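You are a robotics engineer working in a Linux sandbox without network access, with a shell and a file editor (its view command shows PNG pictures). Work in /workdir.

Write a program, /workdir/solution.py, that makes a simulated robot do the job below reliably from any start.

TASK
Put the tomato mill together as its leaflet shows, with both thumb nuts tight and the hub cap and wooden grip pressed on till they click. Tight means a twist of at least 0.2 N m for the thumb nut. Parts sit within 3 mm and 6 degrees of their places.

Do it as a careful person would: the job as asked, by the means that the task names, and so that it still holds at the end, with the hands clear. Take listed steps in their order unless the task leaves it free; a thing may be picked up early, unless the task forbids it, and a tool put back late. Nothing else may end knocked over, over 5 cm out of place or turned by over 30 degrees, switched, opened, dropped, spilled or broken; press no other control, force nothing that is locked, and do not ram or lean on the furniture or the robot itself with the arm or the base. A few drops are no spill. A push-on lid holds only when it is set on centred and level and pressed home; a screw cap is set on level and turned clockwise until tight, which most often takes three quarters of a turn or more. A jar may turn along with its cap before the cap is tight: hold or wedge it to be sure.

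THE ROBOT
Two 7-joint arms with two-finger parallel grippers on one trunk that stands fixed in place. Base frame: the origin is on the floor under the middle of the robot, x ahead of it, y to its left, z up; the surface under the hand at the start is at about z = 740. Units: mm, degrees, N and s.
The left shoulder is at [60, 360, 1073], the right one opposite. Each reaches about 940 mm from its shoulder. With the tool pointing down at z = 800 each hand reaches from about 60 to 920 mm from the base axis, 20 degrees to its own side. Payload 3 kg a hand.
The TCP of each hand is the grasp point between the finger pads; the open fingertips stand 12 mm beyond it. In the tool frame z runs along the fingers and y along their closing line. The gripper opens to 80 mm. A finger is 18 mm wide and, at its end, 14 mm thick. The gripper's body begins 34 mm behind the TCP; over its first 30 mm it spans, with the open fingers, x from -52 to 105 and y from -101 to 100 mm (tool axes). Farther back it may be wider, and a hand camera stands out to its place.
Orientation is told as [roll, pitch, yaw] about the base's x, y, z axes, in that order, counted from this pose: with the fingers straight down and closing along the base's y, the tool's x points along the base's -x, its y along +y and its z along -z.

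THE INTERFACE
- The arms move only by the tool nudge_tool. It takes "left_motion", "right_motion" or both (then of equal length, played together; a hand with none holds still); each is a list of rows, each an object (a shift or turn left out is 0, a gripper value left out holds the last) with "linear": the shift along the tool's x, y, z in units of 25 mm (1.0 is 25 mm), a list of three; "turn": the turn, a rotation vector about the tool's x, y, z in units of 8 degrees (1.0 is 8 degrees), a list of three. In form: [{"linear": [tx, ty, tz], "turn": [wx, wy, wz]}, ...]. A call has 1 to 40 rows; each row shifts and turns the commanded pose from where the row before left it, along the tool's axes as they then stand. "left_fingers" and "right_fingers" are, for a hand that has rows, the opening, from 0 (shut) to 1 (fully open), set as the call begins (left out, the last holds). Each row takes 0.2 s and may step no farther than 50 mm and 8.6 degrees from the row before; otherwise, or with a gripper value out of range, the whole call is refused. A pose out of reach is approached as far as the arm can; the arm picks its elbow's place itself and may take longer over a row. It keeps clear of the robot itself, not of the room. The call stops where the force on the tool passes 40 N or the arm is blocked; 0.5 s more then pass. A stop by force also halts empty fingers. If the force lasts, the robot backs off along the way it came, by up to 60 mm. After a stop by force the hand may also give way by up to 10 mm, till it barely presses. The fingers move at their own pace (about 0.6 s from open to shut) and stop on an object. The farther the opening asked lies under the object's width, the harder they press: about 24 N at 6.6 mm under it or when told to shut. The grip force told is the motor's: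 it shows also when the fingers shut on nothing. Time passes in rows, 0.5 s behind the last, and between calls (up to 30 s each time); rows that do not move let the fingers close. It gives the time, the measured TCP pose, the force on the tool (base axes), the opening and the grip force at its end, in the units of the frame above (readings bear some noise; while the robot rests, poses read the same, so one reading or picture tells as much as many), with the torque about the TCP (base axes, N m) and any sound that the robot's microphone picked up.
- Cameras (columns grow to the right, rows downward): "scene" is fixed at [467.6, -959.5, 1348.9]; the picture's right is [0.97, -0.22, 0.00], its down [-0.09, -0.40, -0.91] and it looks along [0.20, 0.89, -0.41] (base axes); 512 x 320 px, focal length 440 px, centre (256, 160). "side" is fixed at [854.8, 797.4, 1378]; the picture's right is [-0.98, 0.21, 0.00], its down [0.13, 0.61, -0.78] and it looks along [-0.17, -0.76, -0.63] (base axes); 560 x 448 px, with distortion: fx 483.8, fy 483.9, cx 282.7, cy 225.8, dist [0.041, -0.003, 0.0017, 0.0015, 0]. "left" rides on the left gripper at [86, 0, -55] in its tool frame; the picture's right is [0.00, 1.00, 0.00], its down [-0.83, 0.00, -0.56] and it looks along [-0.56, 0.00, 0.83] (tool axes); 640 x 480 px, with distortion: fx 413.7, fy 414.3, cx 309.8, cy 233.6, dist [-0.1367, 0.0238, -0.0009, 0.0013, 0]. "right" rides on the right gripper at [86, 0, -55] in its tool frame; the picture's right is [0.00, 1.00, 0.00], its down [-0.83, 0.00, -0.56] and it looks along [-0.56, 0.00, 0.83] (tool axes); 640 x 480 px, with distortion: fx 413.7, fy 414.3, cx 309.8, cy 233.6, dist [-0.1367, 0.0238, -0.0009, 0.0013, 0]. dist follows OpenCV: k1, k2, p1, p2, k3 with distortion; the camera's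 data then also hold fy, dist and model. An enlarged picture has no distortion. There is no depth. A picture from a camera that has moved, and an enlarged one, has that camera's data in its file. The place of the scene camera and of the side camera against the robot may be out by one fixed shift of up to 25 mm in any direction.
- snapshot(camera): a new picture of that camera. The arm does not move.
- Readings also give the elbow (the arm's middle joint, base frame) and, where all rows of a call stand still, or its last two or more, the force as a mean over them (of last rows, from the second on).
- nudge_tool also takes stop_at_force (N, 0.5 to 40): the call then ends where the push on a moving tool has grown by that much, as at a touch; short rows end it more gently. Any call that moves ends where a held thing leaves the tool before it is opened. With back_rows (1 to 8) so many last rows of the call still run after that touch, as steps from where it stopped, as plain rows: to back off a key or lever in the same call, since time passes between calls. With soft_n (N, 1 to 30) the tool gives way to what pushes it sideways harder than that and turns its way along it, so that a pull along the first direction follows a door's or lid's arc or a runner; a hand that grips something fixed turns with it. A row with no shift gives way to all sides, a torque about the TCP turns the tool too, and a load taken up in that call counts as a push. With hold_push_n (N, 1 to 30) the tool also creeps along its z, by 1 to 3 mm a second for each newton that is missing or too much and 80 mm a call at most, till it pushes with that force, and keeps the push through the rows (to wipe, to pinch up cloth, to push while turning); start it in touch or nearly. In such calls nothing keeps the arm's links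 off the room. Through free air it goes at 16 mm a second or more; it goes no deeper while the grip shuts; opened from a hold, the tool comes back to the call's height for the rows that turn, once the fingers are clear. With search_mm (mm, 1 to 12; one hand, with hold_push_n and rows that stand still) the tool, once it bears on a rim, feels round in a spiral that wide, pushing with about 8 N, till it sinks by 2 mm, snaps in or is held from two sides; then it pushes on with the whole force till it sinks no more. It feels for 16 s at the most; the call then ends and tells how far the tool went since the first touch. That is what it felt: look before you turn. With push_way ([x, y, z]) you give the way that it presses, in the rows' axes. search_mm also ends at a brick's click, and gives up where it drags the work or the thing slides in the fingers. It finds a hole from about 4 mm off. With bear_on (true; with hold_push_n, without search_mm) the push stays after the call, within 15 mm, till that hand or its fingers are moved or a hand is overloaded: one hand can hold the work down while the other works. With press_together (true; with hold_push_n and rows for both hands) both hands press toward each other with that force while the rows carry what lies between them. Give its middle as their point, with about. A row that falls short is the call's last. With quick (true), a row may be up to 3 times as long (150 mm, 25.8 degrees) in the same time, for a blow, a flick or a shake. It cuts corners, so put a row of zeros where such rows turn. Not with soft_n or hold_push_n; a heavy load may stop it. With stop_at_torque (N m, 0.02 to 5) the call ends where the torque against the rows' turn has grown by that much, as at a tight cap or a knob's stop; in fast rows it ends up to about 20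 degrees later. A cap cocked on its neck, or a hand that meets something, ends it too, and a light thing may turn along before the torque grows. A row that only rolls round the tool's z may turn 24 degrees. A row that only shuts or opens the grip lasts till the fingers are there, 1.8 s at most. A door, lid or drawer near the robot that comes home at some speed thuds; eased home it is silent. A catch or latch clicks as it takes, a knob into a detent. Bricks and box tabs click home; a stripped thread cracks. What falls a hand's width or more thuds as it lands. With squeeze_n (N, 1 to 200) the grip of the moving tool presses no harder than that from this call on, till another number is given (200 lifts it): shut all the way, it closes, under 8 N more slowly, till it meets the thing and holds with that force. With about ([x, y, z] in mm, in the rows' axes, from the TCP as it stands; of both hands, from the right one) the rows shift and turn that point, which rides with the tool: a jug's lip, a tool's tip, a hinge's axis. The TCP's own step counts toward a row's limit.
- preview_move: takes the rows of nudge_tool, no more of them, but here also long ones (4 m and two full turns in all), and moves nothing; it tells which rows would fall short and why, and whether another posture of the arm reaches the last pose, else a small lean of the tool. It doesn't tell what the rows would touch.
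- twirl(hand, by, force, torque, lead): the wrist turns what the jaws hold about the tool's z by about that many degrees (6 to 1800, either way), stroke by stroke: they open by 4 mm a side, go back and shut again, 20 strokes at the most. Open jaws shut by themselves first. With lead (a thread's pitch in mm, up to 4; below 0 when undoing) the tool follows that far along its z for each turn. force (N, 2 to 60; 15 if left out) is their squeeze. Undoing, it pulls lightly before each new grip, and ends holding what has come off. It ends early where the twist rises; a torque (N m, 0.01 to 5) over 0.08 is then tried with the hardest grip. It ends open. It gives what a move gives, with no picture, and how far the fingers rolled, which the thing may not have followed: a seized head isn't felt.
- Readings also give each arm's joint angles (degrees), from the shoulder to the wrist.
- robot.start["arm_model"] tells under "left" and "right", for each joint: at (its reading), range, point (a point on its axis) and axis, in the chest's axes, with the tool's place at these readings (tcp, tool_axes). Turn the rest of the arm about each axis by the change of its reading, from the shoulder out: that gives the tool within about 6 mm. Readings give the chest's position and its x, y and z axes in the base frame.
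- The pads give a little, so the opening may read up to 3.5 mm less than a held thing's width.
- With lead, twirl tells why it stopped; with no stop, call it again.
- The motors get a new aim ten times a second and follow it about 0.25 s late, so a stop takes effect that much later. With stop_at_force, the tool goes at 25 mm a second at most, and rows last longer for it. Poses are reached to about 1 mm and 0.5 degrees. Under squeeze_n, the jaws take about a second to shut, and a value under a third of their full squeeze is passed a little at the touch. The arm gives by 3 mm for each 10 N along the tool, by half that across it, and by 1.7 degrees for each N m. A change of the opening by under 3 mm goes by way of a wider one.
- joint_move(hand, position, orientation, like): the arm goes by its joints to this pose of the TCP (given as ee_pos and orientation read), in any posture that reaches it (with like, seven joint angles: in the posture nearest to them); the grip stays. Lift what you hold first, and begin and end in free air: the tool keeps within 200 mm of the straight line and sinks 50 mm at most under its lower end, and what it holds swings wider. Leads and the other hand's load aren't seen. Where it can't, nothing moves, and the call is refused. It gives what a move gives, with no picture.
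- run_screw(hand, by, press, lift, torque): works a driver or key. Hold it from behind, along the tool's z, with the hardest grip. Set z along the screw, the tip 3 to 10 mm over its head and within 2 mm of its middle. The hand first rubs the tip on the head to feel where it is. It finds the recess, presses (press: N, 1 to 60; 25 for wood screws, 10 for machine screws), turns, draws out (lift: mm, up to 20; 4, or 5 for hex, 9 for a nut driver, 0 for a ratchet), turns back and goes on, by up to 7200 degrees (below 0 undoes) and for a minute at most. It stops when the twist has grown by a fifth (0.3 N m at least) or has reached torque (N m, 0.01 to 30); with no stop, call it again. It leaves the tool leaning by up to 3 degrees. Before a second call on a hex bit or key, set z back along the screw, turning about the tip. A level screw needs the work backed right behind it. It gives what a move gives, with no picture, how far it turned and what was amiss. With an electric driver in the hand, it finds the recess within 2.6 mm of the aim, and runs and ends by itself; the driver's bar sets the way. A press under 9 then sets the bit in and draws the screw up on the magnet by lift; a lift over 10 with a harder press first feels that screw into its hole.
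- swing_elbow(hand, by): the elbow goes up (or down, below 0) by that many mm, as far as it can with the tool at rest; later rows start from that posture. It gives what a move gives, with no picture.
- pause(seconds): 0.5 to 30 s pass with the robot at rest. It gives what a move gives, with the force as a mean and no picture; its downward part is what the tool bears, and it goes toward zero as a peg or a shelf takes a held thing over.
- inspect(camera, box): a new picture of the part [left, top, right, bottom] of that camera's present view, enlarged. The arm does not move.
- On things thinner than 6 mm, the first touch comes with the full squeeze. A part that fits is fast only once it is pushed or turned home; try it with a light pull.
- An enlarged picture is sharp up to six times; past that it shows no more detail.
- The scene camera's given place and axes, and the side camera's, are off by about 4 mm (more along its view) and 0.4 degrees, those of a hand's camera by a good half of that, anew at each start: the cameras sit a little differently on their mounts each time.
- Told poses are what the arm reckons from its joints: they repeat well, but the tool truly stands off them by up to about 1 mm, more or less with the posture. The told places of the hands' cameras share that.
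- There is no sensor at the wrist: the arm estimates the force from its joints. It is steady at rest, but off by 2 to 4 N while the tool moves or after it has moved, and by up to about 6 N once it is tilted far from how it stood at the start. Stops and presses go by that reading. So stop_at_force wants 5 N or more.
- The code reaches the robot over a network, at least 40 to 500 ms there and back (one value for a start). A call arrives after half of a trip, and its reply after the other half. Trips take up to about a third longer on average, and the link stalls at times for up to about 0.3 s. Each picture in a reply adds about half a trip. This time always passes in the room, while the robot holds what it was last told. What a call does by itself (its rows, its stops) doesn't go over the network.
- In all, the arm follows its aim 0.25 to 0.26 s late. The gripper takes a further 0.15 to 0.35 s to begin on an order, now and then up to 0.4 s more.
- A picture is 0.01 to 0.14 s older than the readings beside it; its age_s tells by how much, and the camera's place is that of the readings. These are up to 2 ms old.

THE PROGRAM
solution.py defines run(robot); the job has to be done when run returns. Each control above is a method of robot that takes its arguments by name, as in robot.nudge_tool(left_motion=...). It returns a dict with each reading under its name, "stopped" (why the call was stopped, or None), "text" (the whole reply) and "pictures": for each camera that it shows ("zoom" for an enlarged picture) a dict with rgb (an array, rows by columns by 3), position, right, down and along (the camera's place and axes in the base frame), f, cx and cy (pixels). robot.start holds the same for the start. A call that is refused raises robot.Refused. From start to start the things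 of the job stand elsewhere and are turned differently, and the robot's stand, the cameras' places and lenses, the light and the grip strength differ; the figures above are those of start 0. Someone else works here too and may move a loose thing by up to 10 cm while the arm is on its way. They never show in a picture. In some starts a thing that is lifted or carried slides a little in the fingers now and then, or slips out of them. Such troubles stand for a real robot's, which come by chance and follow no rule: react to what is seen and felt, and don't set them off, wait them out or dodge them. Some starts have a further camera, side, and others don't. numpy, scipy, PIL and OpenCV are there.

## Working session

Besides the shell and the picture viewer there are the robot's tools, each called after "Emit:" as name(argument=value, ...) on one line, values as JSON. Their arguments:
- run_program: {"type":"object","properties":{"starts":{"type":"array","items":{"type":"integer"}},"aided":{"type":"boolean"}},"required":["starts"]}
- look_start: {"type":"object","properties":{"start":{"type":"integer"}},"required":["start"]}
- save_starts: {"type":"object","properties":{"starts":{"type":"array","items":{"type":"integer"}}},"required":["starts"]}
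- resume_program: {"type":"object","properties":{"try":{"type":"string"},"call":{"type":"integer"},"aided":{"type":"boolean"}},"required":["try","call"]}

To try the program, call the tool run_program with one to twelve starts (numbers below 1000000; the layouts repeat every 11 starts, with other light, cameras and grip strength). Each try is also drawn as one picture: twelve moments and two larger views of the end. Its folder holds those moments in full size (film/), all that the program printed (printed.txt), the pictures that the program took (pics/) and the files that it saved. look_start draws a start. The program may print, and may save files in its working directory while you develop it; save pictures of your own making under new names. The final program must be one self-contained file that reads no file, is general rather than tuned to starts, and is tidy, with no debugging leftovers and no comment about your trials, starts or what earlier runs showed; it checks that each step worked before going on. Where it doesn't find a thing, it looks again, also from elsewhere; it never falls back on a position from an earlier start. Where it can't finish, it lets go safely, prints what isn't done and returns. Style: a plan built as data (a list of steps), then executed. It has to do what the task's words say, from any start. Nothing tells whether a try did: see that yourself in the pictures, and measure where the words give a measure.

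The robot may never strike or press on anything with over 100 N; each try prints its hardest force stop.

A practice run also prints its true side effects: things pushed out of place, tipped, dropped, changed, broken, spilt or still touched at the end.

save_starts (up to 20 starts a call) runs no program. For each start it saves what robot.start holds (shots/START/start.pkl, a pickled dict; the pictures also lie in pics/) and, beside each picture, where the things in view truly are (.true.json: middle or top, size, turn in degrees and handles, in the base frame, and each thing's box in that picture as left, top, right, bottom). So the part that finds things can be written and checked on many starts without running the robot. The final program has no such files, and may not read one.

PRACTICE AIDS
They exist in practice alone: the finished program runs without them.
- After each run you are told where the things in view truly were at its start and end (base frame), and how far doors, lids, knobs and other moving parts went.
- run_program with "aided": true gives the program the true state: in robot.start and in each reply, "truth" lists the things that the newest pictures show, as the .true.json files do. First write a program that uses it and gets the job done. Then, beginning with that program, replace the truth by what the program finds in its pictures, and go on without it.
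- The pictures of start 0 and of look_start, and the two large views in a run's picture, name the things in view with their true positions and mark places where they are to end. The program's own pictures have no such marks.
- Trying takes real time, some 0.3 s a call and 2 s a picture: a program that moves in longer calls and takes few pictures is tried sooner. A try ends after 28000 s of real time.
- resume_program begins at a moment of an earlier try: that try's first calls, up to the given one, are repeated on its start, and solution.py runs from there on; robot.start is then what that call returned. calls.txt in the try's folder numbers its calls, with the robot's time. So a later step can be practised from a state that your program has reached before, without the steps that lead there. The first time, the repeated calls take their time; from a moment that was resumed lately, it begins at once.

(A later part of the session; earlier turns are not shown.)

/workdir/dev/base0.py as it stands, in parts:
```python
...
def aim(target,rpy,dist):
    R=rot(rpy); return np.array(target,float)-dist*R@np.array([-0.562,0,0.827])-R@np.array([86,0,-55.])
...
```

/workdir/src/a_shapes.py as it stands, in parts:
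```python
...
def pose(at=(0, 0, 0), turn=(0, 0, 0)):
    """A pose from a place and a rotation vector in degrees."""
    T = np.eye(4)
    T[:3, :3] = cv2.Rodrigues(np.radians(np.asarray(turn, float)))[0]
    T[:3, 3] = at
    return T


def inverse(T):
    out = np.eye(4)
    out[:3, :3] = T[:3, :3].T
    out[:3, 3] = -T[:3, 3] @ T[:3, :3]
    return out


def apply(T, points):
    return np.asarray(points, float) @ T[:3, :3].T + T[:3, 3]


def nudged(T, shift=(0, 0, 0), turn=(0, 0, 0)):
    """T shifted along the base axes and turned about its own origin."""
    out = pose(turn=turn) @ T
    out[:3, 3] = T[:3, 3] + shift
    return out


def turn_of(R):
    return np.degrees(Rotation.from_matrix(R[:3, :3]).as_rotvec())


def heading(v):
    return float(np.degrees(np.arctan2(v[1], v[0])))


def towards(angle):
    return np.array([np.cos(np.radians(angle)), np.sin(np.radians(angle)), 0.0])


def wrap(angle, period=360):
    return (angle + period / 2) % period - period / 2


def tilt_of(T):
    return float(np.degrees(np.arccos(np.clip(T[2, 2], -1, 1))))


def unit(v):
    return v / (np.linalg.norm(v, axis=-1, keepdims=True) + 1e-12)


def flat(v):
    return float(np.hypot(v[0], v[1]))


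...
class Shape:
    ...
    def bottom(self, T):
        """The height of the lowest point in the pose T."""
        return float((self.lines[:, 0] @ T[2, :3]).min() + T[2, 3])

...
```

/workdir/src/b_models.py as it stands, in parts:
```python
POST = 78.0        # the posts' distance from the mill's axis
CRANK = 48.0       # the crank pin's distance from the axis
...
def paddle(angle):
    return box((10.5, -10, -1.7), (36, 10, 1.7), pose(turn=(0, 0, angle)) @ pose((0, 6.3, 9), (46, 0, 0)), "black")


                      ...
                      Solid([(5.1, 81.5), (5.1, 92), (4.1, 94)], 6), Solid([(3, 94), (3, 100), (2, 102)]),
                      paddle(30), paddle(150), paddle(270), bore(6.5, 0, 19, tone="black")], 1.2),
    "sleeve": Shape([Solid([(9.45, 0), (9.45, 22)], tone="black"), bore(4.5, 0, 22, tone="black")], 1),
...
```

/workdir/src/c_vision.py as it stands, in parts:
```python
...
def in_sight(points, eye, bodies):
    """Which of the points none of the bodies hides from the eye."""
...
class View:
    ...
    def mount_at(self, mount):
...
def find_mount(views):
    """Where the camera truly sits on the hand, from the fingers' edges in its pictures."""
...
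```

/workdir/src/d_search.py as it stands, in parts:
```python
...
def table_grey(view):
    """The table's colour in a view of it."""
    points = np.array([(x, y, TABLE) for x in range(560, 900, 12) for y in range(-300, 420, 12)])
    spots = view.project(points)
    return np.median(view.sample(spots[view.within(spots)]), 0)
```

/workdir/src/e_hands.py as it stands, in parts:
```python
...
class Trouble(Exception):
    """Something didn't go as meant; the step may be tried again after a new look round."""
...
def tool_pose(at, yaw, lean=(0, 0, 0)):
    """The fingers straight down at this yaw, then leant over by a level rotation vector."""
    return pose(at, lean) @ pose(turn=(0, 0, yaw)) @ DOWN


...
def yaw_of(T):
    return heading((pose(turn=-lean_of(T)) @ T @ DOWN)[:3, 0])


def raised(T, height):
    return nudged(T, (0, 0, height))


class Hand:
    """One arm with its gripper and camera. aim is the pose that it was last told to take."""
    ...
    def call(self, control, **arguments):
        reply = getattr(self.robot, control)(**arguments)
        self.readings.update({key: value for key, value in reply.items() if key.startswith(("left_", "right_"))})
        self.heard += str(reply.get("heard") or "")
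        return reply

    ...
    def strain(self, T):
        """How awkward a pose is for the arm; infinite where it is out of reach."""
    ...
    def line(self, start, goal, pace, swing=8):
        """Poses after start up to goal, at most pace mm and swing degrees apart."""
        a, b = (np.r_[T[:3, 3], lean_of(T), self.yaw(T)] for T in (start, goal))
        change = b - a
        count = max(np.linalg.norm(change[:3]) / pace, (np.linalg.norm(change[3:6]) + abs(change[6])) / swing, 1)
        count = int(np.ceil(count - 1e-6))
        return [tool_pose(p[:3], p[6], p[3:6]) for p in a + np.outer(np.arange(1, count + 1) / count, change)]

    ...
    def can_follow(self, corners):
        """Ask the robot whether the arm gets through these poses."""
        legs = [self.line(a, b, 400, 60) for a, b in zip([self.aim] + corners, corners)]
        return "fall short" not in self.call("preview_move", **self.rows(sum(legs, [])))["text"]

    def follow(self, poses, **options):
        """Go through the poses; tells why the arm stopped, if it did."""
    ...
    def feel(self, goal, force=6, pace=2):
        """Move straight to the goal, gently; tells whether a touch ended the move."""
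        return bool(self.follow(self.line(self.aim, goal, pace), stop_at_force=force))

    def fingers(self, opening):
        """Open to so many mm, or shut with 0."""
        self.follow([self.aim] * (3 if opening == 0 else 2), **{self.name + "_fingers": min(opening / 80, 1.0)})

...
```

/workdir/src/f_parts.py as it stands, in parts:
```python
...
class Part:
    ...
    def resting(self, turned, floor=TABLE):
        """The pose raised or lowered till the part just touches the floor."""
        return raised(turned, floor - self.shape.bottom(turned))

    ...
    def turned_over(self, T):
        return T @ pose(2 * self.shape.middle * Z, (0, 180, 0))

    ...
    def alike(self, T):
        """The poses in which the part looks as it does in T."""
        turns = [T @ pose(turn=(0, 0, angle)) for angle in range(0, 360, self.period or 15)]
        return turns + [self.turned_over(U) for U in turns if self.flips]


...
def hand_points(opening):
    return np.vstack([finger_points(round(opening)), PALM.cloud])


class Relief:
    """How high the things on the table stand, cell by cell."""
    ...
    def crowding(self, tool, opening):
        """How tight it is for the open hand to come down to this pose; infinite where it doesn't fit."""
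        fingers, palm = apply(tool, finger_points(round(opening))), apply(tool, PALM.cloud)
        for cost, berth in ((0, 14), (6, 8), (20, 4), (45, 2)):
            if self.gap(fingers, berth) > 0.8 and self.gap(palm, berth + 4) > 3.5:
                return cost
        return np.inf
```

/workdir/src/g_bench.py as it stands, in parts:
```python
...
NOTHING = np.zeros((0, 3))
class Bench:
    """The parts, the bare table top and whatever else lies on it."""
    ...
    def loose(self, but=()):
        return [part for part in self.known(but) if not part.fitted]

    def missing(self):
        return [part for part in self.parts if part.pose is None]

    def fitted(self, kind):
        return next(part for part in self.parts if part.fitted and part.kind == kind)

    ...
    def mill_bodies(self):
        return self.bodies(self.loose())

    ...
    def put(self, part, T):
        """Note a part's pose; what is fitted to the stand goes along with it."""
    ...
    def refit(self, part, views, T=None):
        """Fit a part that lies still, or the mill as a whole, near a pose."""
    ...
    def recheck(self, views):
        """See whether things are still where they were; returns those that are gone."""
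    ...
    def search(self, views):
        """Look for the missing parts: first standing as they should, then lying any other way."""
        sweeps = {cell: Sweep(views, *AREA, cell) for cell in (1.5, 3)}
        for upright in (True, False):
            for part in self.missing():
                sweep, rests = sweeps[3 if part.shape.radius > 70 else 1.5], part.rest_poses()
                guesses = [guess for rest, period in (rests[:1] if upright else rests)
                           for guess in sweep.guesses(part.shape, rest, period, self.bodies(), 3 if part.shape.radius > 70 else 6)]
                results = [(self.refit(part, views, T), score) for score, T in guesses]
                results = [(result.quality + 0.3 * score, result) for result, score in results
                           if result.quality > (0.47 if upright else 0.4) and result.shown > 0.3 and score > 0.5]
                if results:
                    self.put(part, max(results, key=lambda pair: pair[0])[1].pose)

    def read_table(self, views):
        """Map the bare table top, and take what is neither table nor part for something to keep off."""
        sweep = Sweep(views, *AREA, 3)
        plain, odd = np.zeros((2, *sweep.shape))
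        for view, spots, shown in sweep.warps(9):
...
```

```bash
cd /workdir; python3 - <<'E'
s=open('src/b_models.py').read()
s=s.replace('paddle(30), paddle(150), paddle(270)','paddle(31.8), paddle(151.8), paddle(271.8)')
open('src/b_models.py','w').write(s)
s=open('src/g_bench.py').read()
s=s.replace('''                if results:
                    self.put(part, max(results, key=lambda pair: pair[0])[1].pose)
''','''                if results:
                    T = max(results, key=lambda pair: pair[0])[1].pose
                    if part.kind == "bowl":     # only its faint ears tell how it is turned
                        turns = [self.refit(part, views, nudged(T, turn=(0, 0, angle))) for angle in range(0, 180, 7)]
                        T = max(turns, key=lambda result: result.quality).pose
                    self.put(part, T)
''').replace('(0.47 if upright else 0.4)','(0.42 if upright else 0.4)')
open('src/g_bench.py','w').write(s)
E
cat > src/h_planning.py <<'E'


# ---------------------------------------------------------------- choosing ways, grasps and places

HIGH = TABLE + 215      # an empty hand travels at least this high


def route(hand, goal, relief):
    """Poses that lead to a point over the goal: high for an empty hand, as low as is clear for a loaded one."""
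    body = hand_points(hand.width)[::2]
    if hand.held:
        body = np.vstack([body, hand.held.points(hand.grasp)])
    pace, berth, margin, floor = (25, 14, 14, TABLE) if hand.held else (42, 24, 25, HIGH)
    straight = [hand.aim] + hand.line(hand.aim, goal, 5, 2)
    aside = np.cross(unit((goal - hand.aim)[:3, 3] * (1, 1, 0)), Z)
    best = np.inf, None
    for detour in (0, 50, -50, 100, -100) if hand.held else (0,):
        via = [nudged(straight[len(straight) // 2], detour * aside)] if detour else []
        ends = [raised(T, TABLE - T[2, 3]) for T in [hand.aim] + via + [goal]]
        poses = ends[:1] + sum((hand.line(a, b, pace) for a, b in zip(ends, ends[1:])), [])
        heights = np.array([max(TABLE + margin - relief.gap(apply(T, body), berth), floor) for T in poses])
        heights[-1] = max(heights[-1], goal[2, 3])
        heights = ndimage.maximum_filter1d(heights, 3)
        heights = np.minimum(np.maximum.accumulate(heights), np.maximum.accumulate(heights[::-1])[::-1])
        if not hand.held:
            heights = np.maximum(heights, np.linspace(hand.aim[2, 3], goal[2, 3], len(poses)))
        poses = [raised(T, height - TABLE) for T, height in zip(poses, heights)]
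        cost = (heights - TABLE).sum() + 2 * abs(detour) + 1e4 * sum(np.isinf(hand.strain(T)) for T in poses[1:-1])
        best = min(best, (cost, poses), key=lambda pair: pair[0])
    return best[1]


def backed(tool):
    """The pose from which the fingers slide onto a part."""
    return tool @ pose((0, 0, -18))


def awkwardness(hand, tool, width, relief):
    """How hard it is for the hand to take hold, or let go, in this pose; infinite where it can't."""
    lean = 180 - tilt_of(tool)
    cost = 0.4 * lean + hand.strain(tool) if lean < 72 else np.inf
    for T in (tool, backed(tool))[:1 + (lean > 10)]:
        if cost < np.inf:
            cost += relief.crowding(T, width + SPARE) / (1 + (lean > 10))
    return cost


def holds(hand, part, T, relief, fitting=False):
    """The grasps by which the hand can pick the part up from the pose T, the easiest first.

    For fitting, only those count that leave the tool upright, or as near to it as the part allows.
    """
    found = []
    for U in [T] + [part.turned_over(T)] * part.flips:
        for grasp in part.grasps:
            tool = U @ grasp.pose
            upright = grasp.pose[2, 2] < -0.99 or part.kind == "bowl"
            if tool[2, 2] < -0.69 and abs(tool[2, 1]) < 0.14 + abs(grasp.pose[2, 1]) and (upright or not fitting):
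                cost = grasp.cost + awkwardness(hand, tool, grasp.width, relief)
                if cost < np.inf:
                    found.append((cost + 0.03 * abs(hand.yaw(tool) - hand.yaw(hand.aim)), grasp, U))
    return sorted(found, key=lambda hold: hold[0])


def tipped(up, towards_up, most):
    """The rotation that turns the direction up onto towards_up, by at most so many degrees."""
    angle = np.degrees(np.arccos(np.clip(up @ towards_up, -1, 1)))
    return pose(turn=unit(np.cross(up, towards_up) + 1e-7 * Y) * min(angle, most))


def set_downs(part, grasp, rank):
    """Tool poses over the origin that stand a part, held so, on the table in its rest of that rank.

    Each comes with the pose that the part then settles in. It may be let go leaning a little.
    """
    up = grasp[:3, :3] @ part.rests[rank]
    if part.period == 0 and abs(part.rests[rank][2]) < 0.5:
        up = unit(-Z + grasp[2, 2] * grasp[:3, 2] + 1e-6 * X)
    elif part.flips:
        up = up * -np.sign(up[2])
    for lean in (0, 6, 11, 16):
        tool = tipped(apply(tipped(up, -Z, lean), up), Z, 180)
        tool = raised(tool, TABLE - part.shape.bottom(tool @ grasp))
        if apply(tool, hand_points(part.width + SPARE))[:, 2].min() > TABLE + 1 and tool[2, 2] < -0.35:
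            settled = tipped(tool[:3, :3] @ up, Z, 180)
            return [(tool, part.resting(nudged(tool @ grasp, turn=turn_of(settled))))]
    return []


class Places:
    """The free spots of the table where a part may be left for the left hand."""

    def __init__(self, bench, part, left, reserved):
        self.part, self.left, self.inland = part, left, bench.inland
        self.relief = bench.relief([part])
        self.relief.gap(part.shape.cloud, 4)
        heights = self.relief.heights[4] - TABLE
        heights[Relief.cells(reserved)] = np.maximum(heights[Relief.cells(reserved)], 1)
        room = [Relief.CELL * cv2.distanceTransform((heights < level).astype(np.uint8), cv2.DIST_L2, 3) for level in (0.5, 45)]
        self.room = np.minimum(room[0] * (0.65 if part.shape.high[2] > 45 else 1), room[1] * 0.6)
        spots = Relief.LOW + Relief.CELL * (np.argwhere((self.inland > 25)[::5, ::5]) * 5 + 0.5)
        self.spots = spots[np.linalg.norm(spots - left.shoulder[:2], axis=1) < 800]

    def best(self, hand, start, grasp, rank):
        """Where to put the part that the hand holds so in the pose start: cost, tool pose and part pose."""
        options = []
        for tool, settled in set_downs(self.part, grasp, rank):
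            for angle in range(0, 360, 30):
                turn = pose(turn=(0, 0, angle + yaw_of(start) - yaw_of(tool)))
                footprint = self.part.points(turn @ settled)[::len(self.part.shape.cloud) // 60 + 1, :2]
                cells = Relief.cells(self.spots[:, None] + footprint)
                room, inland = self.room[cells].min(1), self.inland[cells].min(1)
                costs = (0.12 * np.linalg.norm(self.spots - start[:2, 3], axis=1) + 0.15 * abs(wrap(angle))
                         + 2.5 * np.maximum(32 - room, 0) + 0.8 * np.maximum(60 - inland, 0))
                options += [(costs[i], pose((*self.spots[i], 0)) @ turn, tool, settled)
                            for i in np.flatnonzero((room > 4) & (inland > 18))
                            if np.linalg.norm(self.spots[i] - self.left.shoulder[:2]) < 760]
        best, tried = (np.inf, None, None), 0
        for cost, move, tool, settled in sorted(options, key=lambda option: option[0])[:2500]:
            if cost >= best[0] or tried > 25:
                break
            tool, settled = move @ tool, move @ settled
            cost += awkwardness(hand, tool, self.part.width, self.relief) + 0.1 * abs(hand.yaw(tool) - hand.yaw(start))
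            if cost < best[0]:
                tried += 1
                again = holds(self.left, self.part, settled, self.relief, fitting=rank == 0)
                if again and cost + again[0][0] < best[0]:
                    best = cost + again[0][0], tool, settled
        return best


def lookout(hand, other, targets, bodies, relief):
    """A pose from which the hand's camera sees the targets, across the other hand's line of sight.

    Each target is a set of points with the bodies, besides the given ones, that may hide them.
    """
    focus = np.mean([points.mean(0) for points, _ in targets], 0)
    across = heading(focus - apply(other.tool, CAMERA[:3, 3]))
    crowd = cKDTree(apply(other.tool, hand_points(other.width)))
    options = []
    for azimuth, dip, distance in itertools.product(range(15, 100, 12), (16, 27, 38), (270, 350)):
        way = towards(azimuth) * np.cos(np.radians(dip)) - Z * np.sin(np.radians(dip))
        tool = tool_pose((0, 0, 0), azimuth, np.cross(towards(azimuth), Z) * (56 - dip))
        eye = focus - distance * way
        tool = nudged(tool, eye - apply(tool, CAMERA[:3, 3]))
        body = apply(tool, hand_points(80)[::3])
        if hand.strain(tool) < 15 and relief.gap(body, 24) > 20 and crowd.query(body, distance_upper_bound=60)[0].min() > 55:
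            shown = min(in_sight(points, eye, bodies + more).mean() for points, more in targets)
            options.append(((0.05 + shown) * abs(np.sin(np.radians(azimuth - across))) / np.sqrt(distance), tool))
    return max(options, key=lambda option: option[0], default=(0, None))[1]
E
cat > src/i_job.py <<'E'


# ---------------------------------------------------------------- the job

# A part goes on its guide, at a place in the guide's frame. It first meets the mill entry mm above that
# place and is let go drop mm above it. Where it catches, it is rubbed round and twisted by so many degrees.
Step = namedtuple("Step", "action kind guide at entry drop twist", defaults=(None, None, 0, 0, 0))
PLAN = [
    Step("draw_near", "stand"),
    Step("set_in", "cup", "stand", (0, 0, 18), 4),
    Step("set_in", "bowl", "stand", (0, 0, 78), 53, twist=0.6),
    Step("set_in", "sieve", "bowl", (0, 0, 3), 20),
    Step("set_in", "spindle", "sieve", (0, 0, 3), 28),
    Step("set_in", "sleeve", "stand", (POST, 0, 128), 48),
    Step("set_in", "sleeve", "stand", (-POST, 0, 128), 48),
    Step("set_in", "spring", "spindle", (0, 0, 24), 78, drop=9),
    Step("set_in", "bridge", "stand", (0, 0, 150), 36, twist=0.6),
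    Step("screw_on", "nut", "stand", (POST, 0, 162), 14, drop=7),
    Step("screw_on", "nut", "stand", (-POST, 0, 162), 14, drop=7),
    Step("set_in", "crank", "spindle", (0, 0, 81.5), 21, twist=7),
    Step("press_on", "cap", "spindle", (0, 0, 94), 8),
    Step("press_on", "grip", "crank", (CRANK, 0, 12), 16),
]
TRIES = 6           # for each step
TIGHT = 0.3         # N m
# Where the hands look from: over the near half of the table, and then down on its far half.
SURVEYS = [[(side, tool_pose((640, y, 1040), 0, (0, 8, 0))) for side, y in ((0, 300), (0, 130), (1, -20), (1, -190))],
           [(side, tool_pose((x, y, 1030), yaw, (0, -30, 0)))
            for side, x, y, yaw in ((0, 810, 340, -175), (0, 790, 130, -180), (1, 760, 0, 190), (1, 790, -200, 180))]]


class Job:
    def __init__(self, robot):
        readings = dict(robot.start)
        self.hands = self.left, self.right = [Hand(robot, name, readings) for name in ("left", "right")]
        self.bench, self.refused = Bench(), robot.Refused
        self.placed = {}        # the part that each step has put on the mill

    # ------------------------------------------------------------ moving and looking

    def other(self, hand):
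        return self.right if hand is self.left else self.left

    def travel(self, hand, goal, opening=None):
        """Bring the hand over the goal."""
        options = {} if opening is None else {hand.name + "_fingers": min(opening / 80, 1.0)}
        poses = route(hand, goal, self.bench.relief([hand.held]))
        if options and hand.aim[2, 3] < poses[0][2, 3] - 20:
            hand.move(poses[:1])
        hand.move(poses, 25 if hand.held else 45, **options)

    def park(self, hand):
        if np.linalg.norm((hand.aim - hand.home)[:3, 3]) > 30:
            self.travel(hand, hand.home, 80)

    def look(self, hand, points=None):
        view = hand.look(points)
        view.blockers = self.other(hand).bodies()
        return view

    def survey(self):
        """Look the table over from above; look again from elsewhere while a part is missing."""
        views = []
        for stops in SURVEYS:
            for side, goal in stops:
                hand = self.hands[side]
                self.park(self.other(hand))
                self.travel(hand, goal, 80)
                views.append(self.look(hand))
            for hand in self.hands:
                if hand.grey is None:
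                    self.calibrate(hand, [view for view in views if view.hand == hand.name])
            self.bench.recheck(views)
            self.bench.search(views)
            if not self.bench.missing():
                break
        if self.bench.inland is None and self.bench.stand.pose is not None:
            self.bench.read_table(views[:4])

    def calibrate(self, hand, views):
        mount, found = find_mount(views)
        hand.mount, hand.grey = mount if found > 0.65 else CAMERA, np.mean([table_grey(view) for view in views], 0)
        for view in views:
            view.grey = hand.grey
            view.mount_at(hand.mount)

    def look_round(self, hand):
        gone = self.bench.recheck([self.look(hand)])
        if gone:
            raise Trouble("the " + " and the ".join(part.kind for part in gone) + " can't be seen where last found")

    def look_close(self, hand, part):
        result = self.bench.refit(part, [self.look(hand, part.points())])
        if not result.good:
            part.pose = None
            raise Trouble(f"the {part.kind} can't be seen where last found")
        self.bench.put(part, result.pose)

    def see_held(self, hand, view):
        """Find how the part sits in the fingers; it may have slid down in them."""
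        part = hand.held
        sag = 1.5 if part.width < 6 else 0.6
        spread = (1, sag * 0.6, 3, sag, 2.5, 1.5 if part.period else 0)
        results = [(fit([(part.shape, raised(hand.tool @ hand.grasp, -slid))], [view], spread, self.bench.bodies([part]),
                        (4, 1.5, 1), hand.tool), slid) for slid in (0, 5, 10)]
        result = max(results, key=lambda pair: pair[0].quality - 0.006 * pair[1])[0]
        if result.good:
            hand.grasp = inverse(hand.tool) @ result.pose
        return result.good

    # ------------------------------------------------------------ picking up and putting down

    def pick(self, hand, part, grasp, start):
        """Pick a part up by a grasp planned for it in the pose start."""
        part.pose = start
        ready = raised(backed(start @ grasp.pose), 27)
        self.park(self.other(hand))
        self.travel(hand, ready, grasp.width + SPARE)
        self.look_round(hand)
        hand.move([raised(backed(part.pose @ grasp.pose), 27)])
        self.look_close(hand, part)
        tool = part.pose @ grasp.pose
        hand.move([raised(backed(tool), 27), raised(backed(tool), 8)], 12)
        hand.feel(backed(tool), 9, 5) or hand.feel(tool, 9, 5)
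        if np.linalg.norm((hand.aim - tool)[:3, 3]) > 2.5:
            hand.move([backed(hand.aim)], 10)
            raise Trouble(f"the fingers met something on their way to the {part.kind}")
        hand.fingers(0)
        if abs(hand.width - grasp.width) > 3:
            hand.fingers(grasp.width + SPARE)
            hand.move([backed(hand.aim)], 10)
            raise Trouble(f"the fingers closed to {hand.width} mm on the {part.kind}")
        hand.held, hand.grasp = part, inverse(grasp.pose)
        hand.move([raised(hand.aim, 14)], 7)
        self.see_held(hand, self.look(hand, part.points(hand.tool @ hand.grasp)))

    def let_go(self, hand):
        """Open the fingers and draw them back; the part is taken to stay where it is."""
        part, hand.held = hand.held, None
        part.pose = hand.tool @ hand.grasp
        hand.fingers(part.width + SPARE)
        hand.move([backed(hand.aim), raised(backed(hand.aim), 27)], 10)

    def set_down(self, hand, reserved=NOTHING):
        """Leave the held part on a free spot, the right way up if that can be done."""
        part = hand.held
        places = Places(self.bench, part, self.left, reserved)
        options = (places.best(hand, hand.aim, hand.grasp, rank) for rank in range(len(part.rests)))
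        _, tool, settled = next((option for option in options if option[1] is not None), (0, None, None))
        if tool is None:
            raise Trouble(f"there is no free spot for the {part.kind}")
        self.travel(hand, raised(tool, 12))
        hand.move([raised(tool, 12)], 20)
        if not hand.feel(raised(tool, -6)):
            raise Trouble(f"the {part.kind} didn't meet the table")
        hand.feel(raised(hand.aim, 0.5), 20)
        self.let_go(hand)
        part.pose = settled

    def plan_shift(self, part, reserved):
        """A hand and a hold by which the part can be taken to a free spot, as near upright as may be."""
        places, relief = Places(self.bench, part, self.left, reserved), self.bench.relief([part])
        choices = [(cost, hand, grasp, T) for hand in self.hands for cost, grasp, T in holds(hand, part, part.pose, relief)]
        choices.sort(key=lambda choice: choice[0])
        for rank in range(len(part.rests)):
            found, tried = [], 0
            for cost, hand, grasp, T in choices:
                if tried < 8 and set_downs(part, inverse(grasp.pose), rank) and self.gets_there(hand, T @ grasp.pose):
                    tried += 1
                    found.append((cost + places.best(hand, T @ grasp.pose, inverse(grasp.pose), rank)[0], hand, grasp, T))
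                    if len(found) >= 3 and min(choice[0] for choice in found) < np.inf:
                        break
            best = min(found, key=lambda choice: choice[0], default=(np.inf,))
            if best[0] < np.inf:
                return best[1:]
        return None

    def gets_there(self, hand, tool):
        easy = hand.strain(tool) == 0 and tilt_of(tool) > 150
        return easy or hand.can_follow([raised(hand.aim, max(HIGH - hand.aim[2, 3], 0)),
                                        raised(backed(tool), HIGH - tool[2, 3]), backed(tool), tool])

    def in_the_way(self, part):
        """The fewest loose parts that keep the hands from this one, and the room that the hand needs."""
        fixed = self.bench.relief(self.bench.loose())
        near = [(other, Relief(other.points())) for other in self.bench.loose([part])
                if flat(other.middle() - part.middle()) < 180 + other.shape.radius]
        options = []
        for hand in self.hands:
            for cost, grasp, T in holds(hand, part, part.pose, fixed)[:60]:
                tool = T @ grasp.pose
                others = [other for other, relief in near if awkwardness(hand, tool, grasp.width, relief) == np.inf]
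                if others and (part.upright() or any(set_downs(part, inverse(grasp.pose), rank)
                                                     for rank in range(len(part.rests) - 1))):
                    room = apply(tool, hand_points(grasp.width + SPARE))
                    options.append((cost + 100 * len(others), others, room[room[:, 2] < TABLE + 60]))
        return min(options, key=lambda option: option[0], default=(0, [], NOTHING))[1:]

    def shift(self, part, reserved=NOTHING, depth=0):
        """Take a part to a free spot within the left hand's reach, first clearing what is in the way."""
        plan = self.plan_shift(part, reserved)
        if plan is None and depth < 3:
            others, room = self.in_the_way(part)
            for other in others:
                self.shift(other, np.vstack([reserved, room]), depth + 1)
            plan = self.plan_shift(part, reserved) if others else None
        if plan is None:
            raise Trouble(f"neither hand can get at the {part.kind}")
        self.pick(plan[0], part, *plan[1:])
        self.set_down(plan[0], reserved)

    # ------------------------------------------------------------ putting a part on the mill

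    def seat(self, step):
        return self.bench.fitted(step.guide).pose @ pose(step.at)

    def plan_fit(self, part, step):
        """The easiest way for the left hand to take the part to its seat: cost, grasp, start and seat turn."""
        hand, relief, seat = self.left, self.bench.relief([part]), self.seat(step)
        best, costs = (np.inf,), {}
        if not part.upright():
            return best
        for cost, grasp, T in holds(hand, part, part.pose, relief, fitting=True):
            for angle in range(0, 360, part.period or 15):
                tool = raised(seat @ pose(turn=(0, 0, angle)) @ grasp.pose, step.drop)
                key = tuple(np.round(tool[:3], 1).ravel())
                if key not in costs:
                    costs[key] = (awkwardness(hand, tool, grasp.width, relief) + hand.strain(raised(tool, step.entry + 14))
                                  + 0.3 * abs(wrap(yaw_of(tool) + 40)))
                total = cost + costs[key] + 0.08 * abs(hand.yaw(tool) - hand.yaw(T @ grasp.pose))
                best = min(best, (total + 0.02 * flat((T - seat)[:3, 3]), grasp, T, angle), key=lambda option: option[0])
        return best

    def fetch(self, step):
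        """Get a part for this step into the left hand; tells the turn with which it is to sit."""
        for _ in range(5):
            parts = [part for part in self.bench.loose() if part.kind == step.kind]
            if not parts:
                raise Trouble(f"no {step.kind} can be found")
            plan, part = min(((self.plan_fit(part, step), part) for part in parts), key=lambda pair: pair[0][0])
            if plan[0] < np.inf:
                self.pick(self.left, part, plan[1], plan[2])
                return plan[3]
            self.shift(max(parts, key=lambda part: (part.upright(), -flat(part.middle() - self.left.shoulder))))
        raise Trouble(f"the {step.kind} can't be brought to hand")

    def contact(self, step, part):
        """A test for points that lie near the last stretch of the part's way to its seat."""
        tree = cKDTree(np.vstack([part.points(raised(self.seat(step), height))
                                  for height in np.linspace(step.drop, step.entry, 4)]))
        return lambda points: tree.query(points, distance_upper_bound=22)[0] < 22

    def watch(self, step, part):
        """Send the right hand to where it sees the part and its guide from the side."""
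        guide, held = self.bench.fitted(step.guide), (part.shape, self.left.tool @ self.left.grasp)
        spots = guide.points()[self.contact(step, part)(guide.points())]
        spots = spots[spots[:, 2] > spots[:, 2].max() - 25]
        targets = [(spots[::len(spots) // 40 + 1], [held]),
                   (part.points(held[1])[::len(part.shape.cloud) // 40 + 1], [(guide.shape, guide.pose)])]
        bodies = self.bench.bodies(self.bench.loose() + [guide]) + self.left.bodies()
        tool = lookout(self.right, self.left, targets, bodies, self.bench.relief([part]))
        if tool is not None:
            self.travel(self.right, tool, 80)
            self.right.move([tool])
        return [self.left] + [self.right] * (tool is not None)

    def views_of(self, step, part, T, watchers):
        """Close views of the part at about T and of its guide, each shifted so that the guide lies as believed."""
        guide, near = self.bench.fitted(step.guide), self.contact(step, part)
        points = np.vstack([part.points(T), guide.points()[near(guide.points())]])
        points = np.vstack([points + 12 * way for way in (X, -X, Y, -Y, Z, -2 * Z)])
        views = [self.look(hand, points) for hand in watchers]
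        if self.left.held:
            self.see_held(self.left, views[0])
            T = self.left.tool @ self.left.grasp
        cover, kept = [(part.shape, T)], []
        for view in views:
            mill = sorted(self.bench.mill_bodies(), key=lambda body: body[0] is not guide.shape)
            whole = fit(mill, [view], (2.5, 2.5, 0.3 if view is views[0] else 2, 0, 0, 0.4), cover, (7, 2.5, 1.2))
            if whole.edges < 0.3 and view is views[0]:
                raise Trouble("the mill can't be seen where last found")
            if view is views[0]:
                move = whole.pose @ inverse(guide.pose)
                self.bench.put(self.bench.stand, raised(move @ self.bench.mill, TABLE - (move @ self.bench.mill)[2, 3]))
                mill = sorted(self.bench.mill_bodies(), key=lambda body: body[0] is not guide.shape)
                if guide is not self.bench.stand:
                    own = fit(mill[:1], [view], (1, 1, 0.3, 0, 0, 5 if guide.period else 0), cover + mill[1:], (4, 1.5, 1))
                    guide.pose = own.pose if own.good else guide.pose
            else:
                view.shift(guide.pose @ inverse(whole.pose))
            close = fit([(guide.shape, guide.pose)], [view], (1, 1, 0.7, 0, 0, 0.3), cover + mill[1:], (2.5, 1, 0.7),
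                        near=self.contact(step, part))
            if close.edges > 0.35:
                view.shift(guide.pose @ inverse(close.pose))
            if whole.edges >= 0.3:
                kept.append(view)
        return kept, T

    def gap(self, part, T, goal):
        """How far the part in the pose T stands above the goal at most, and how far beside it."""
        off = part.points(T) - part.points(goal)
        beside = np.linalg.norm(off[:, :2], axis=1).max() if part.period else flat((T - goal)[:3, 3])
        return off[:, 2].max(), beside

    def line_up(self, step, watchers):
        """Measure the held part against its guide, so that the grasp tells the tool's pose for the seat."""
        hand, part = self.left, self.left.held
        views, T = self.views_of(step, part, hand.tool @ hand.grasp, watchers)
        small = part.shape.radius < 30
        spread = (1.5, 1.5, 2, 0.4 if small else 1, 1.2, 1 if part.period else 0)
        result = fit([(part.shape, T)], views, spread, self.bench.mill_bodies(), (3, 1.2, 0.8), hand.tool)
        return inverse(hand.tool) @ (result.pose if result.good else T)

    def lower(self, step, goal):
        """Lower the tool to the goal, rubbing the part free where it catches; tells how far it is short."""
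        hand, rubs, last = self.left, 0, np.inf
        while True:
            hand.feel(raised(goal, -2.5 if step.kind != "spring" else 0))
            short = hand.tool[2, 3] - goal[2, 3]
            rubs, last = rubs + 1 if last - short < 2 else 0, short
            if short < 1.8 or rubs > 1 or "snap" in hand.heard:
                return short
            middle, radius = raised(goal, short - 2.5), 1.5 + 0.6 * rubs
            hand.follow([nudged(middle, radius * towards(angle), Z * step.twist * np.sin(np.radians(2 * angle)))
                         for angle in range(0, 360, 24)] + [middle] * 2)

    def bring_on(self, step):
        """Carry the step's part over its seat and lower it there; the left hand still holds it."""
        hand, turn = self.left, pose(turn=(0, 0, self.fetch(step)))
        part, hover = hand.held, step.entry - step.drop + 7
        goal = lambda: raised(self.seat(step) @ turn, step.drop)
        over = raised(goal(), hover + 6) @ inverse(hand.grasp)
        self.travel(hand, over)
        hand.move([over], 12)
        watchers, hand.heard = self.watch(step, part), ""
        for attempt in range(5):
            grasp = self.line_up(step, watchers)
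            above, beside = self.gap(part, hand.tool @ grasp, goal())
            if above < (4 if step.action == "press_on" else 2) and beside < 2.7:
                return watchers
            if attempt < 4:
                tool = goal() @ inverse(grasp)
                height = min(hand.tool[2, 3] - tool[2, 3] + 3, hover) if attempt < 3 else hover
                if attempt:
                    hand.feel(raised(hand.aim, max(tool[2, 3] + height - hand.aim[2, 3], 1)), 12)
                    hand.aim = hand.tool
                hand.move([raised(tool, height)], 4)
                if attempt == 0:
                    hand.move([raised(tool, height - 3)], 2)
                self.lower(step, tool)
        raise Trouble(f"the {part.kind} doesn't go home")

    def confirm(self, step, part, watchers):
        """See that the part, let go, sits in its place, and note it as fitted."""
        seat = self.seat(step)
        seat = min(part.alike(seat)[:360 // (part.period or 15)], key=lambda T: np.linalg.norm((T - part.pose)[:3, :3]))
        views, _ = self.views_of(step, part, seat, watchers)
        spread = (1.5, 1.5, 2, 1.5, 1.5, 4 if part.period else 0)
        heights = [0] + list(np.arange(5, step.entry + 5, 5))
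        results = [(fit([(part.shape, raised(seat, height))], views, spread, self.bench.mill_bodies(), (3.5, 1.2, 0.8)), height)
                   for height in heights]
        result = max(results, key=lambda pair: pair[0].quality + 0.08 * (pair[1] == 0))[0]
        above, beside = self.gap(part, result.pose, seat)
        if result.quality < 0.25 or above > 2.8 or beside > 3.5:
            part.pose = result.pose if result.good else None
            raise Trouble(f"the {part.kind} isn't seen sitting in its place")
        turn = turn_of(result.pose @ inverse(seat))[2] if part.period else 0
        part.pose = nudged(self.seat(step), (result.pose - seat)[:3, 3] * (1, 1, 0), turn * Z)
        part.fitted, self.placed[step] = True, part

    # ------------------------------------------------------------ the steps

    def draw_near(self, step):
        """Slide the stand, by its ring, to where the left hand can work upright over both posts."""
        hand, stand = self.left, self.bench.stand
        for _ in range(6):
            posts = apply(stand.pose, [(POST, 0, 0), (-POST, 0, 0)])
            if max(flat(post - hand.shoulder) for post in posts) < 784:
                return
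            options = []
            for angle in heading(hand.shoulder - stand.middle()) + np.arange(-48, 49, 12):
                way = towards(angle)
                far = next(d for d in range(5, 400) if d > 300 or max(flat(p + d * way - hand.shoulder) for p in posts) < 778)
                swept = np.vstack([stand.points() + way * d for d in np.linspace(0, far, 6)])
                tree = cKDTree(swept[:, :2])
                others = [part for part in self.bench.loose() if tree.query(part.points()[:, :2])[0].min() < 9]
                blocked = len(self.bench.clutter) and tree.query(self.bench.clutter[:, :2])[0].min() < 9
                for flip in (90, -90):
                    tool = tool_pose(stand.pose[:3, 3] + 45.1 * way + 31 * Z, angle + flip)
                    cost = awkwardness(hand, raised(tool, 5), 4, self.bench.relief()) + 1e4 * blocked
                    options.append((cost + far + sum(50 + part.shape.radius for part in others), tool, far * way, others, swept))
            cost, tool, way, others, swept = min(options, key=lambda option: option[0])
            if cost > 1e4:
                raise Trouble("the stand can't be slid nearer")
            if others:
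                self.shift(others[0], swept)
            else:
                self.drag(inverse(stand.pose) @ tool, way)
        raise Trouble("the stand doesn't come near enough")

    def drag(self, grasp, way):
        hand, stand = self.left, self.bench.stand
        self.park(self.right)
        self.travel(hand, raised(stand.pose @ grasp, 60), 22)
        self.look_round(hand)
        hand.move([raised(stand.pose @ grasp, 60)])
        self.look_close(hand, stand)
        tool = stand.pose @ grasp
        hand.move([raised(tool, 60), raised(tool, 10)], 15)
        hand.feel(raised(tool, -6))
        if abs(hand.tool[2, 3] - tool[2, 3]) < 3:
            hand.feel(raised(hand.aim, 0.8), 20)
            hand.fingers(0)
            if 2 < hand.width < 7:
                hand.feel(nudged(hand.aim, way), 25, 4)
            hand.fingers(22)
        self.bench.put(stand, nudged(stand.pose, (hand.tool - tool)[:3, 3] * (1, 1, 0)))
        hand.move([raised(hand.aim, 60)], 15)
        self.travel(hand, hand.aim)
        views = [self.look(hand)]
        turns = [self.bench.refit(stand, views, nudged(stand.pose, turn=angle * Z)) for angle in (0, -4, 4)]
        result = max(turns, key=lambda result: result.quality)
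        if not result.good:
            stand.pose = None
            raise Trouble("the stand can't be seen where it was slid to")
        self.bench.put(stand, result.pose)

    def set_in(self, step):
        watchers, part = self.bring_on(step), self.left.held
        self.let_go(self.left)
        self.confirm(step, part, watchers)

    def press_on(self, step):
        hand = self.left
        watchers, part = self.bring_on(step), hand.held
        for force in (12, 20, 30):
            if "snap" not in hand.heard:
                hand.feel(raised(hand.aim, -12), force, 1.5)
        if "snap" not in hand.heard:
            raise Trouble(f"the {part.kind} doesn't click")
        self.let_go(hand)
        self.confirm(step, part, watchers)

    def screw_on(self, step):
        hand = self.left
        self.bring_on(step)
        part, hand.held = hand.held, None
        part.pose = hand.tool @ hand.grasp
        hand.fingers(part.width + 8)
        self.park(self.right)
        hand.move([tool_pose(part.pose[:3, 3] + 15 * Z, yaw_of(hand.aim))], 3)
        for _ in range(5):
            reply = hand.call("twirl", hand=hand.name, by=1800, force=15, torque=TIGHT, lead=1.25)
            hand.aim = hand.tool
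            if reply["stopped"]:
                break
        hand.move([raised(hand.aim, 45)], 10)
        self.confirm(step, part, [hand])

    # ------------------------------------------------------------ carrying the plan out

    def clear_hands(self):
        for hand in self.hands:
            if hand.held:
                self.park(self.other(hand))
                self.set_down(hand)

    def carry_out(self, step):
        for attempt in range(TRIES):
            try:
                if attempt or self.bench.inland is None:
                    self.clear_hands()
                    self.survey()
                if self.bench.stand.pose is None:
                    raise Trouble("the stand can't be found")
                getattr(self, step.action)(step)
                return True
            except (Trouble, self.refused) as trouble:
                print(f"{step.kind}: {trouble}")
        return False

    def finish(self):
        for hand in self.hands[::-1]:
            self.park(hand)


def run(robot):
    job = Job(robot)
    undone = list(itertools.dropwhile(job.carry_out, PLAN))
    job.finish()
    print("Not done: " + ", ".join(step.kind for step in undone) if undone else "The mill is put together.")
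E
```

```text
(no output)
```

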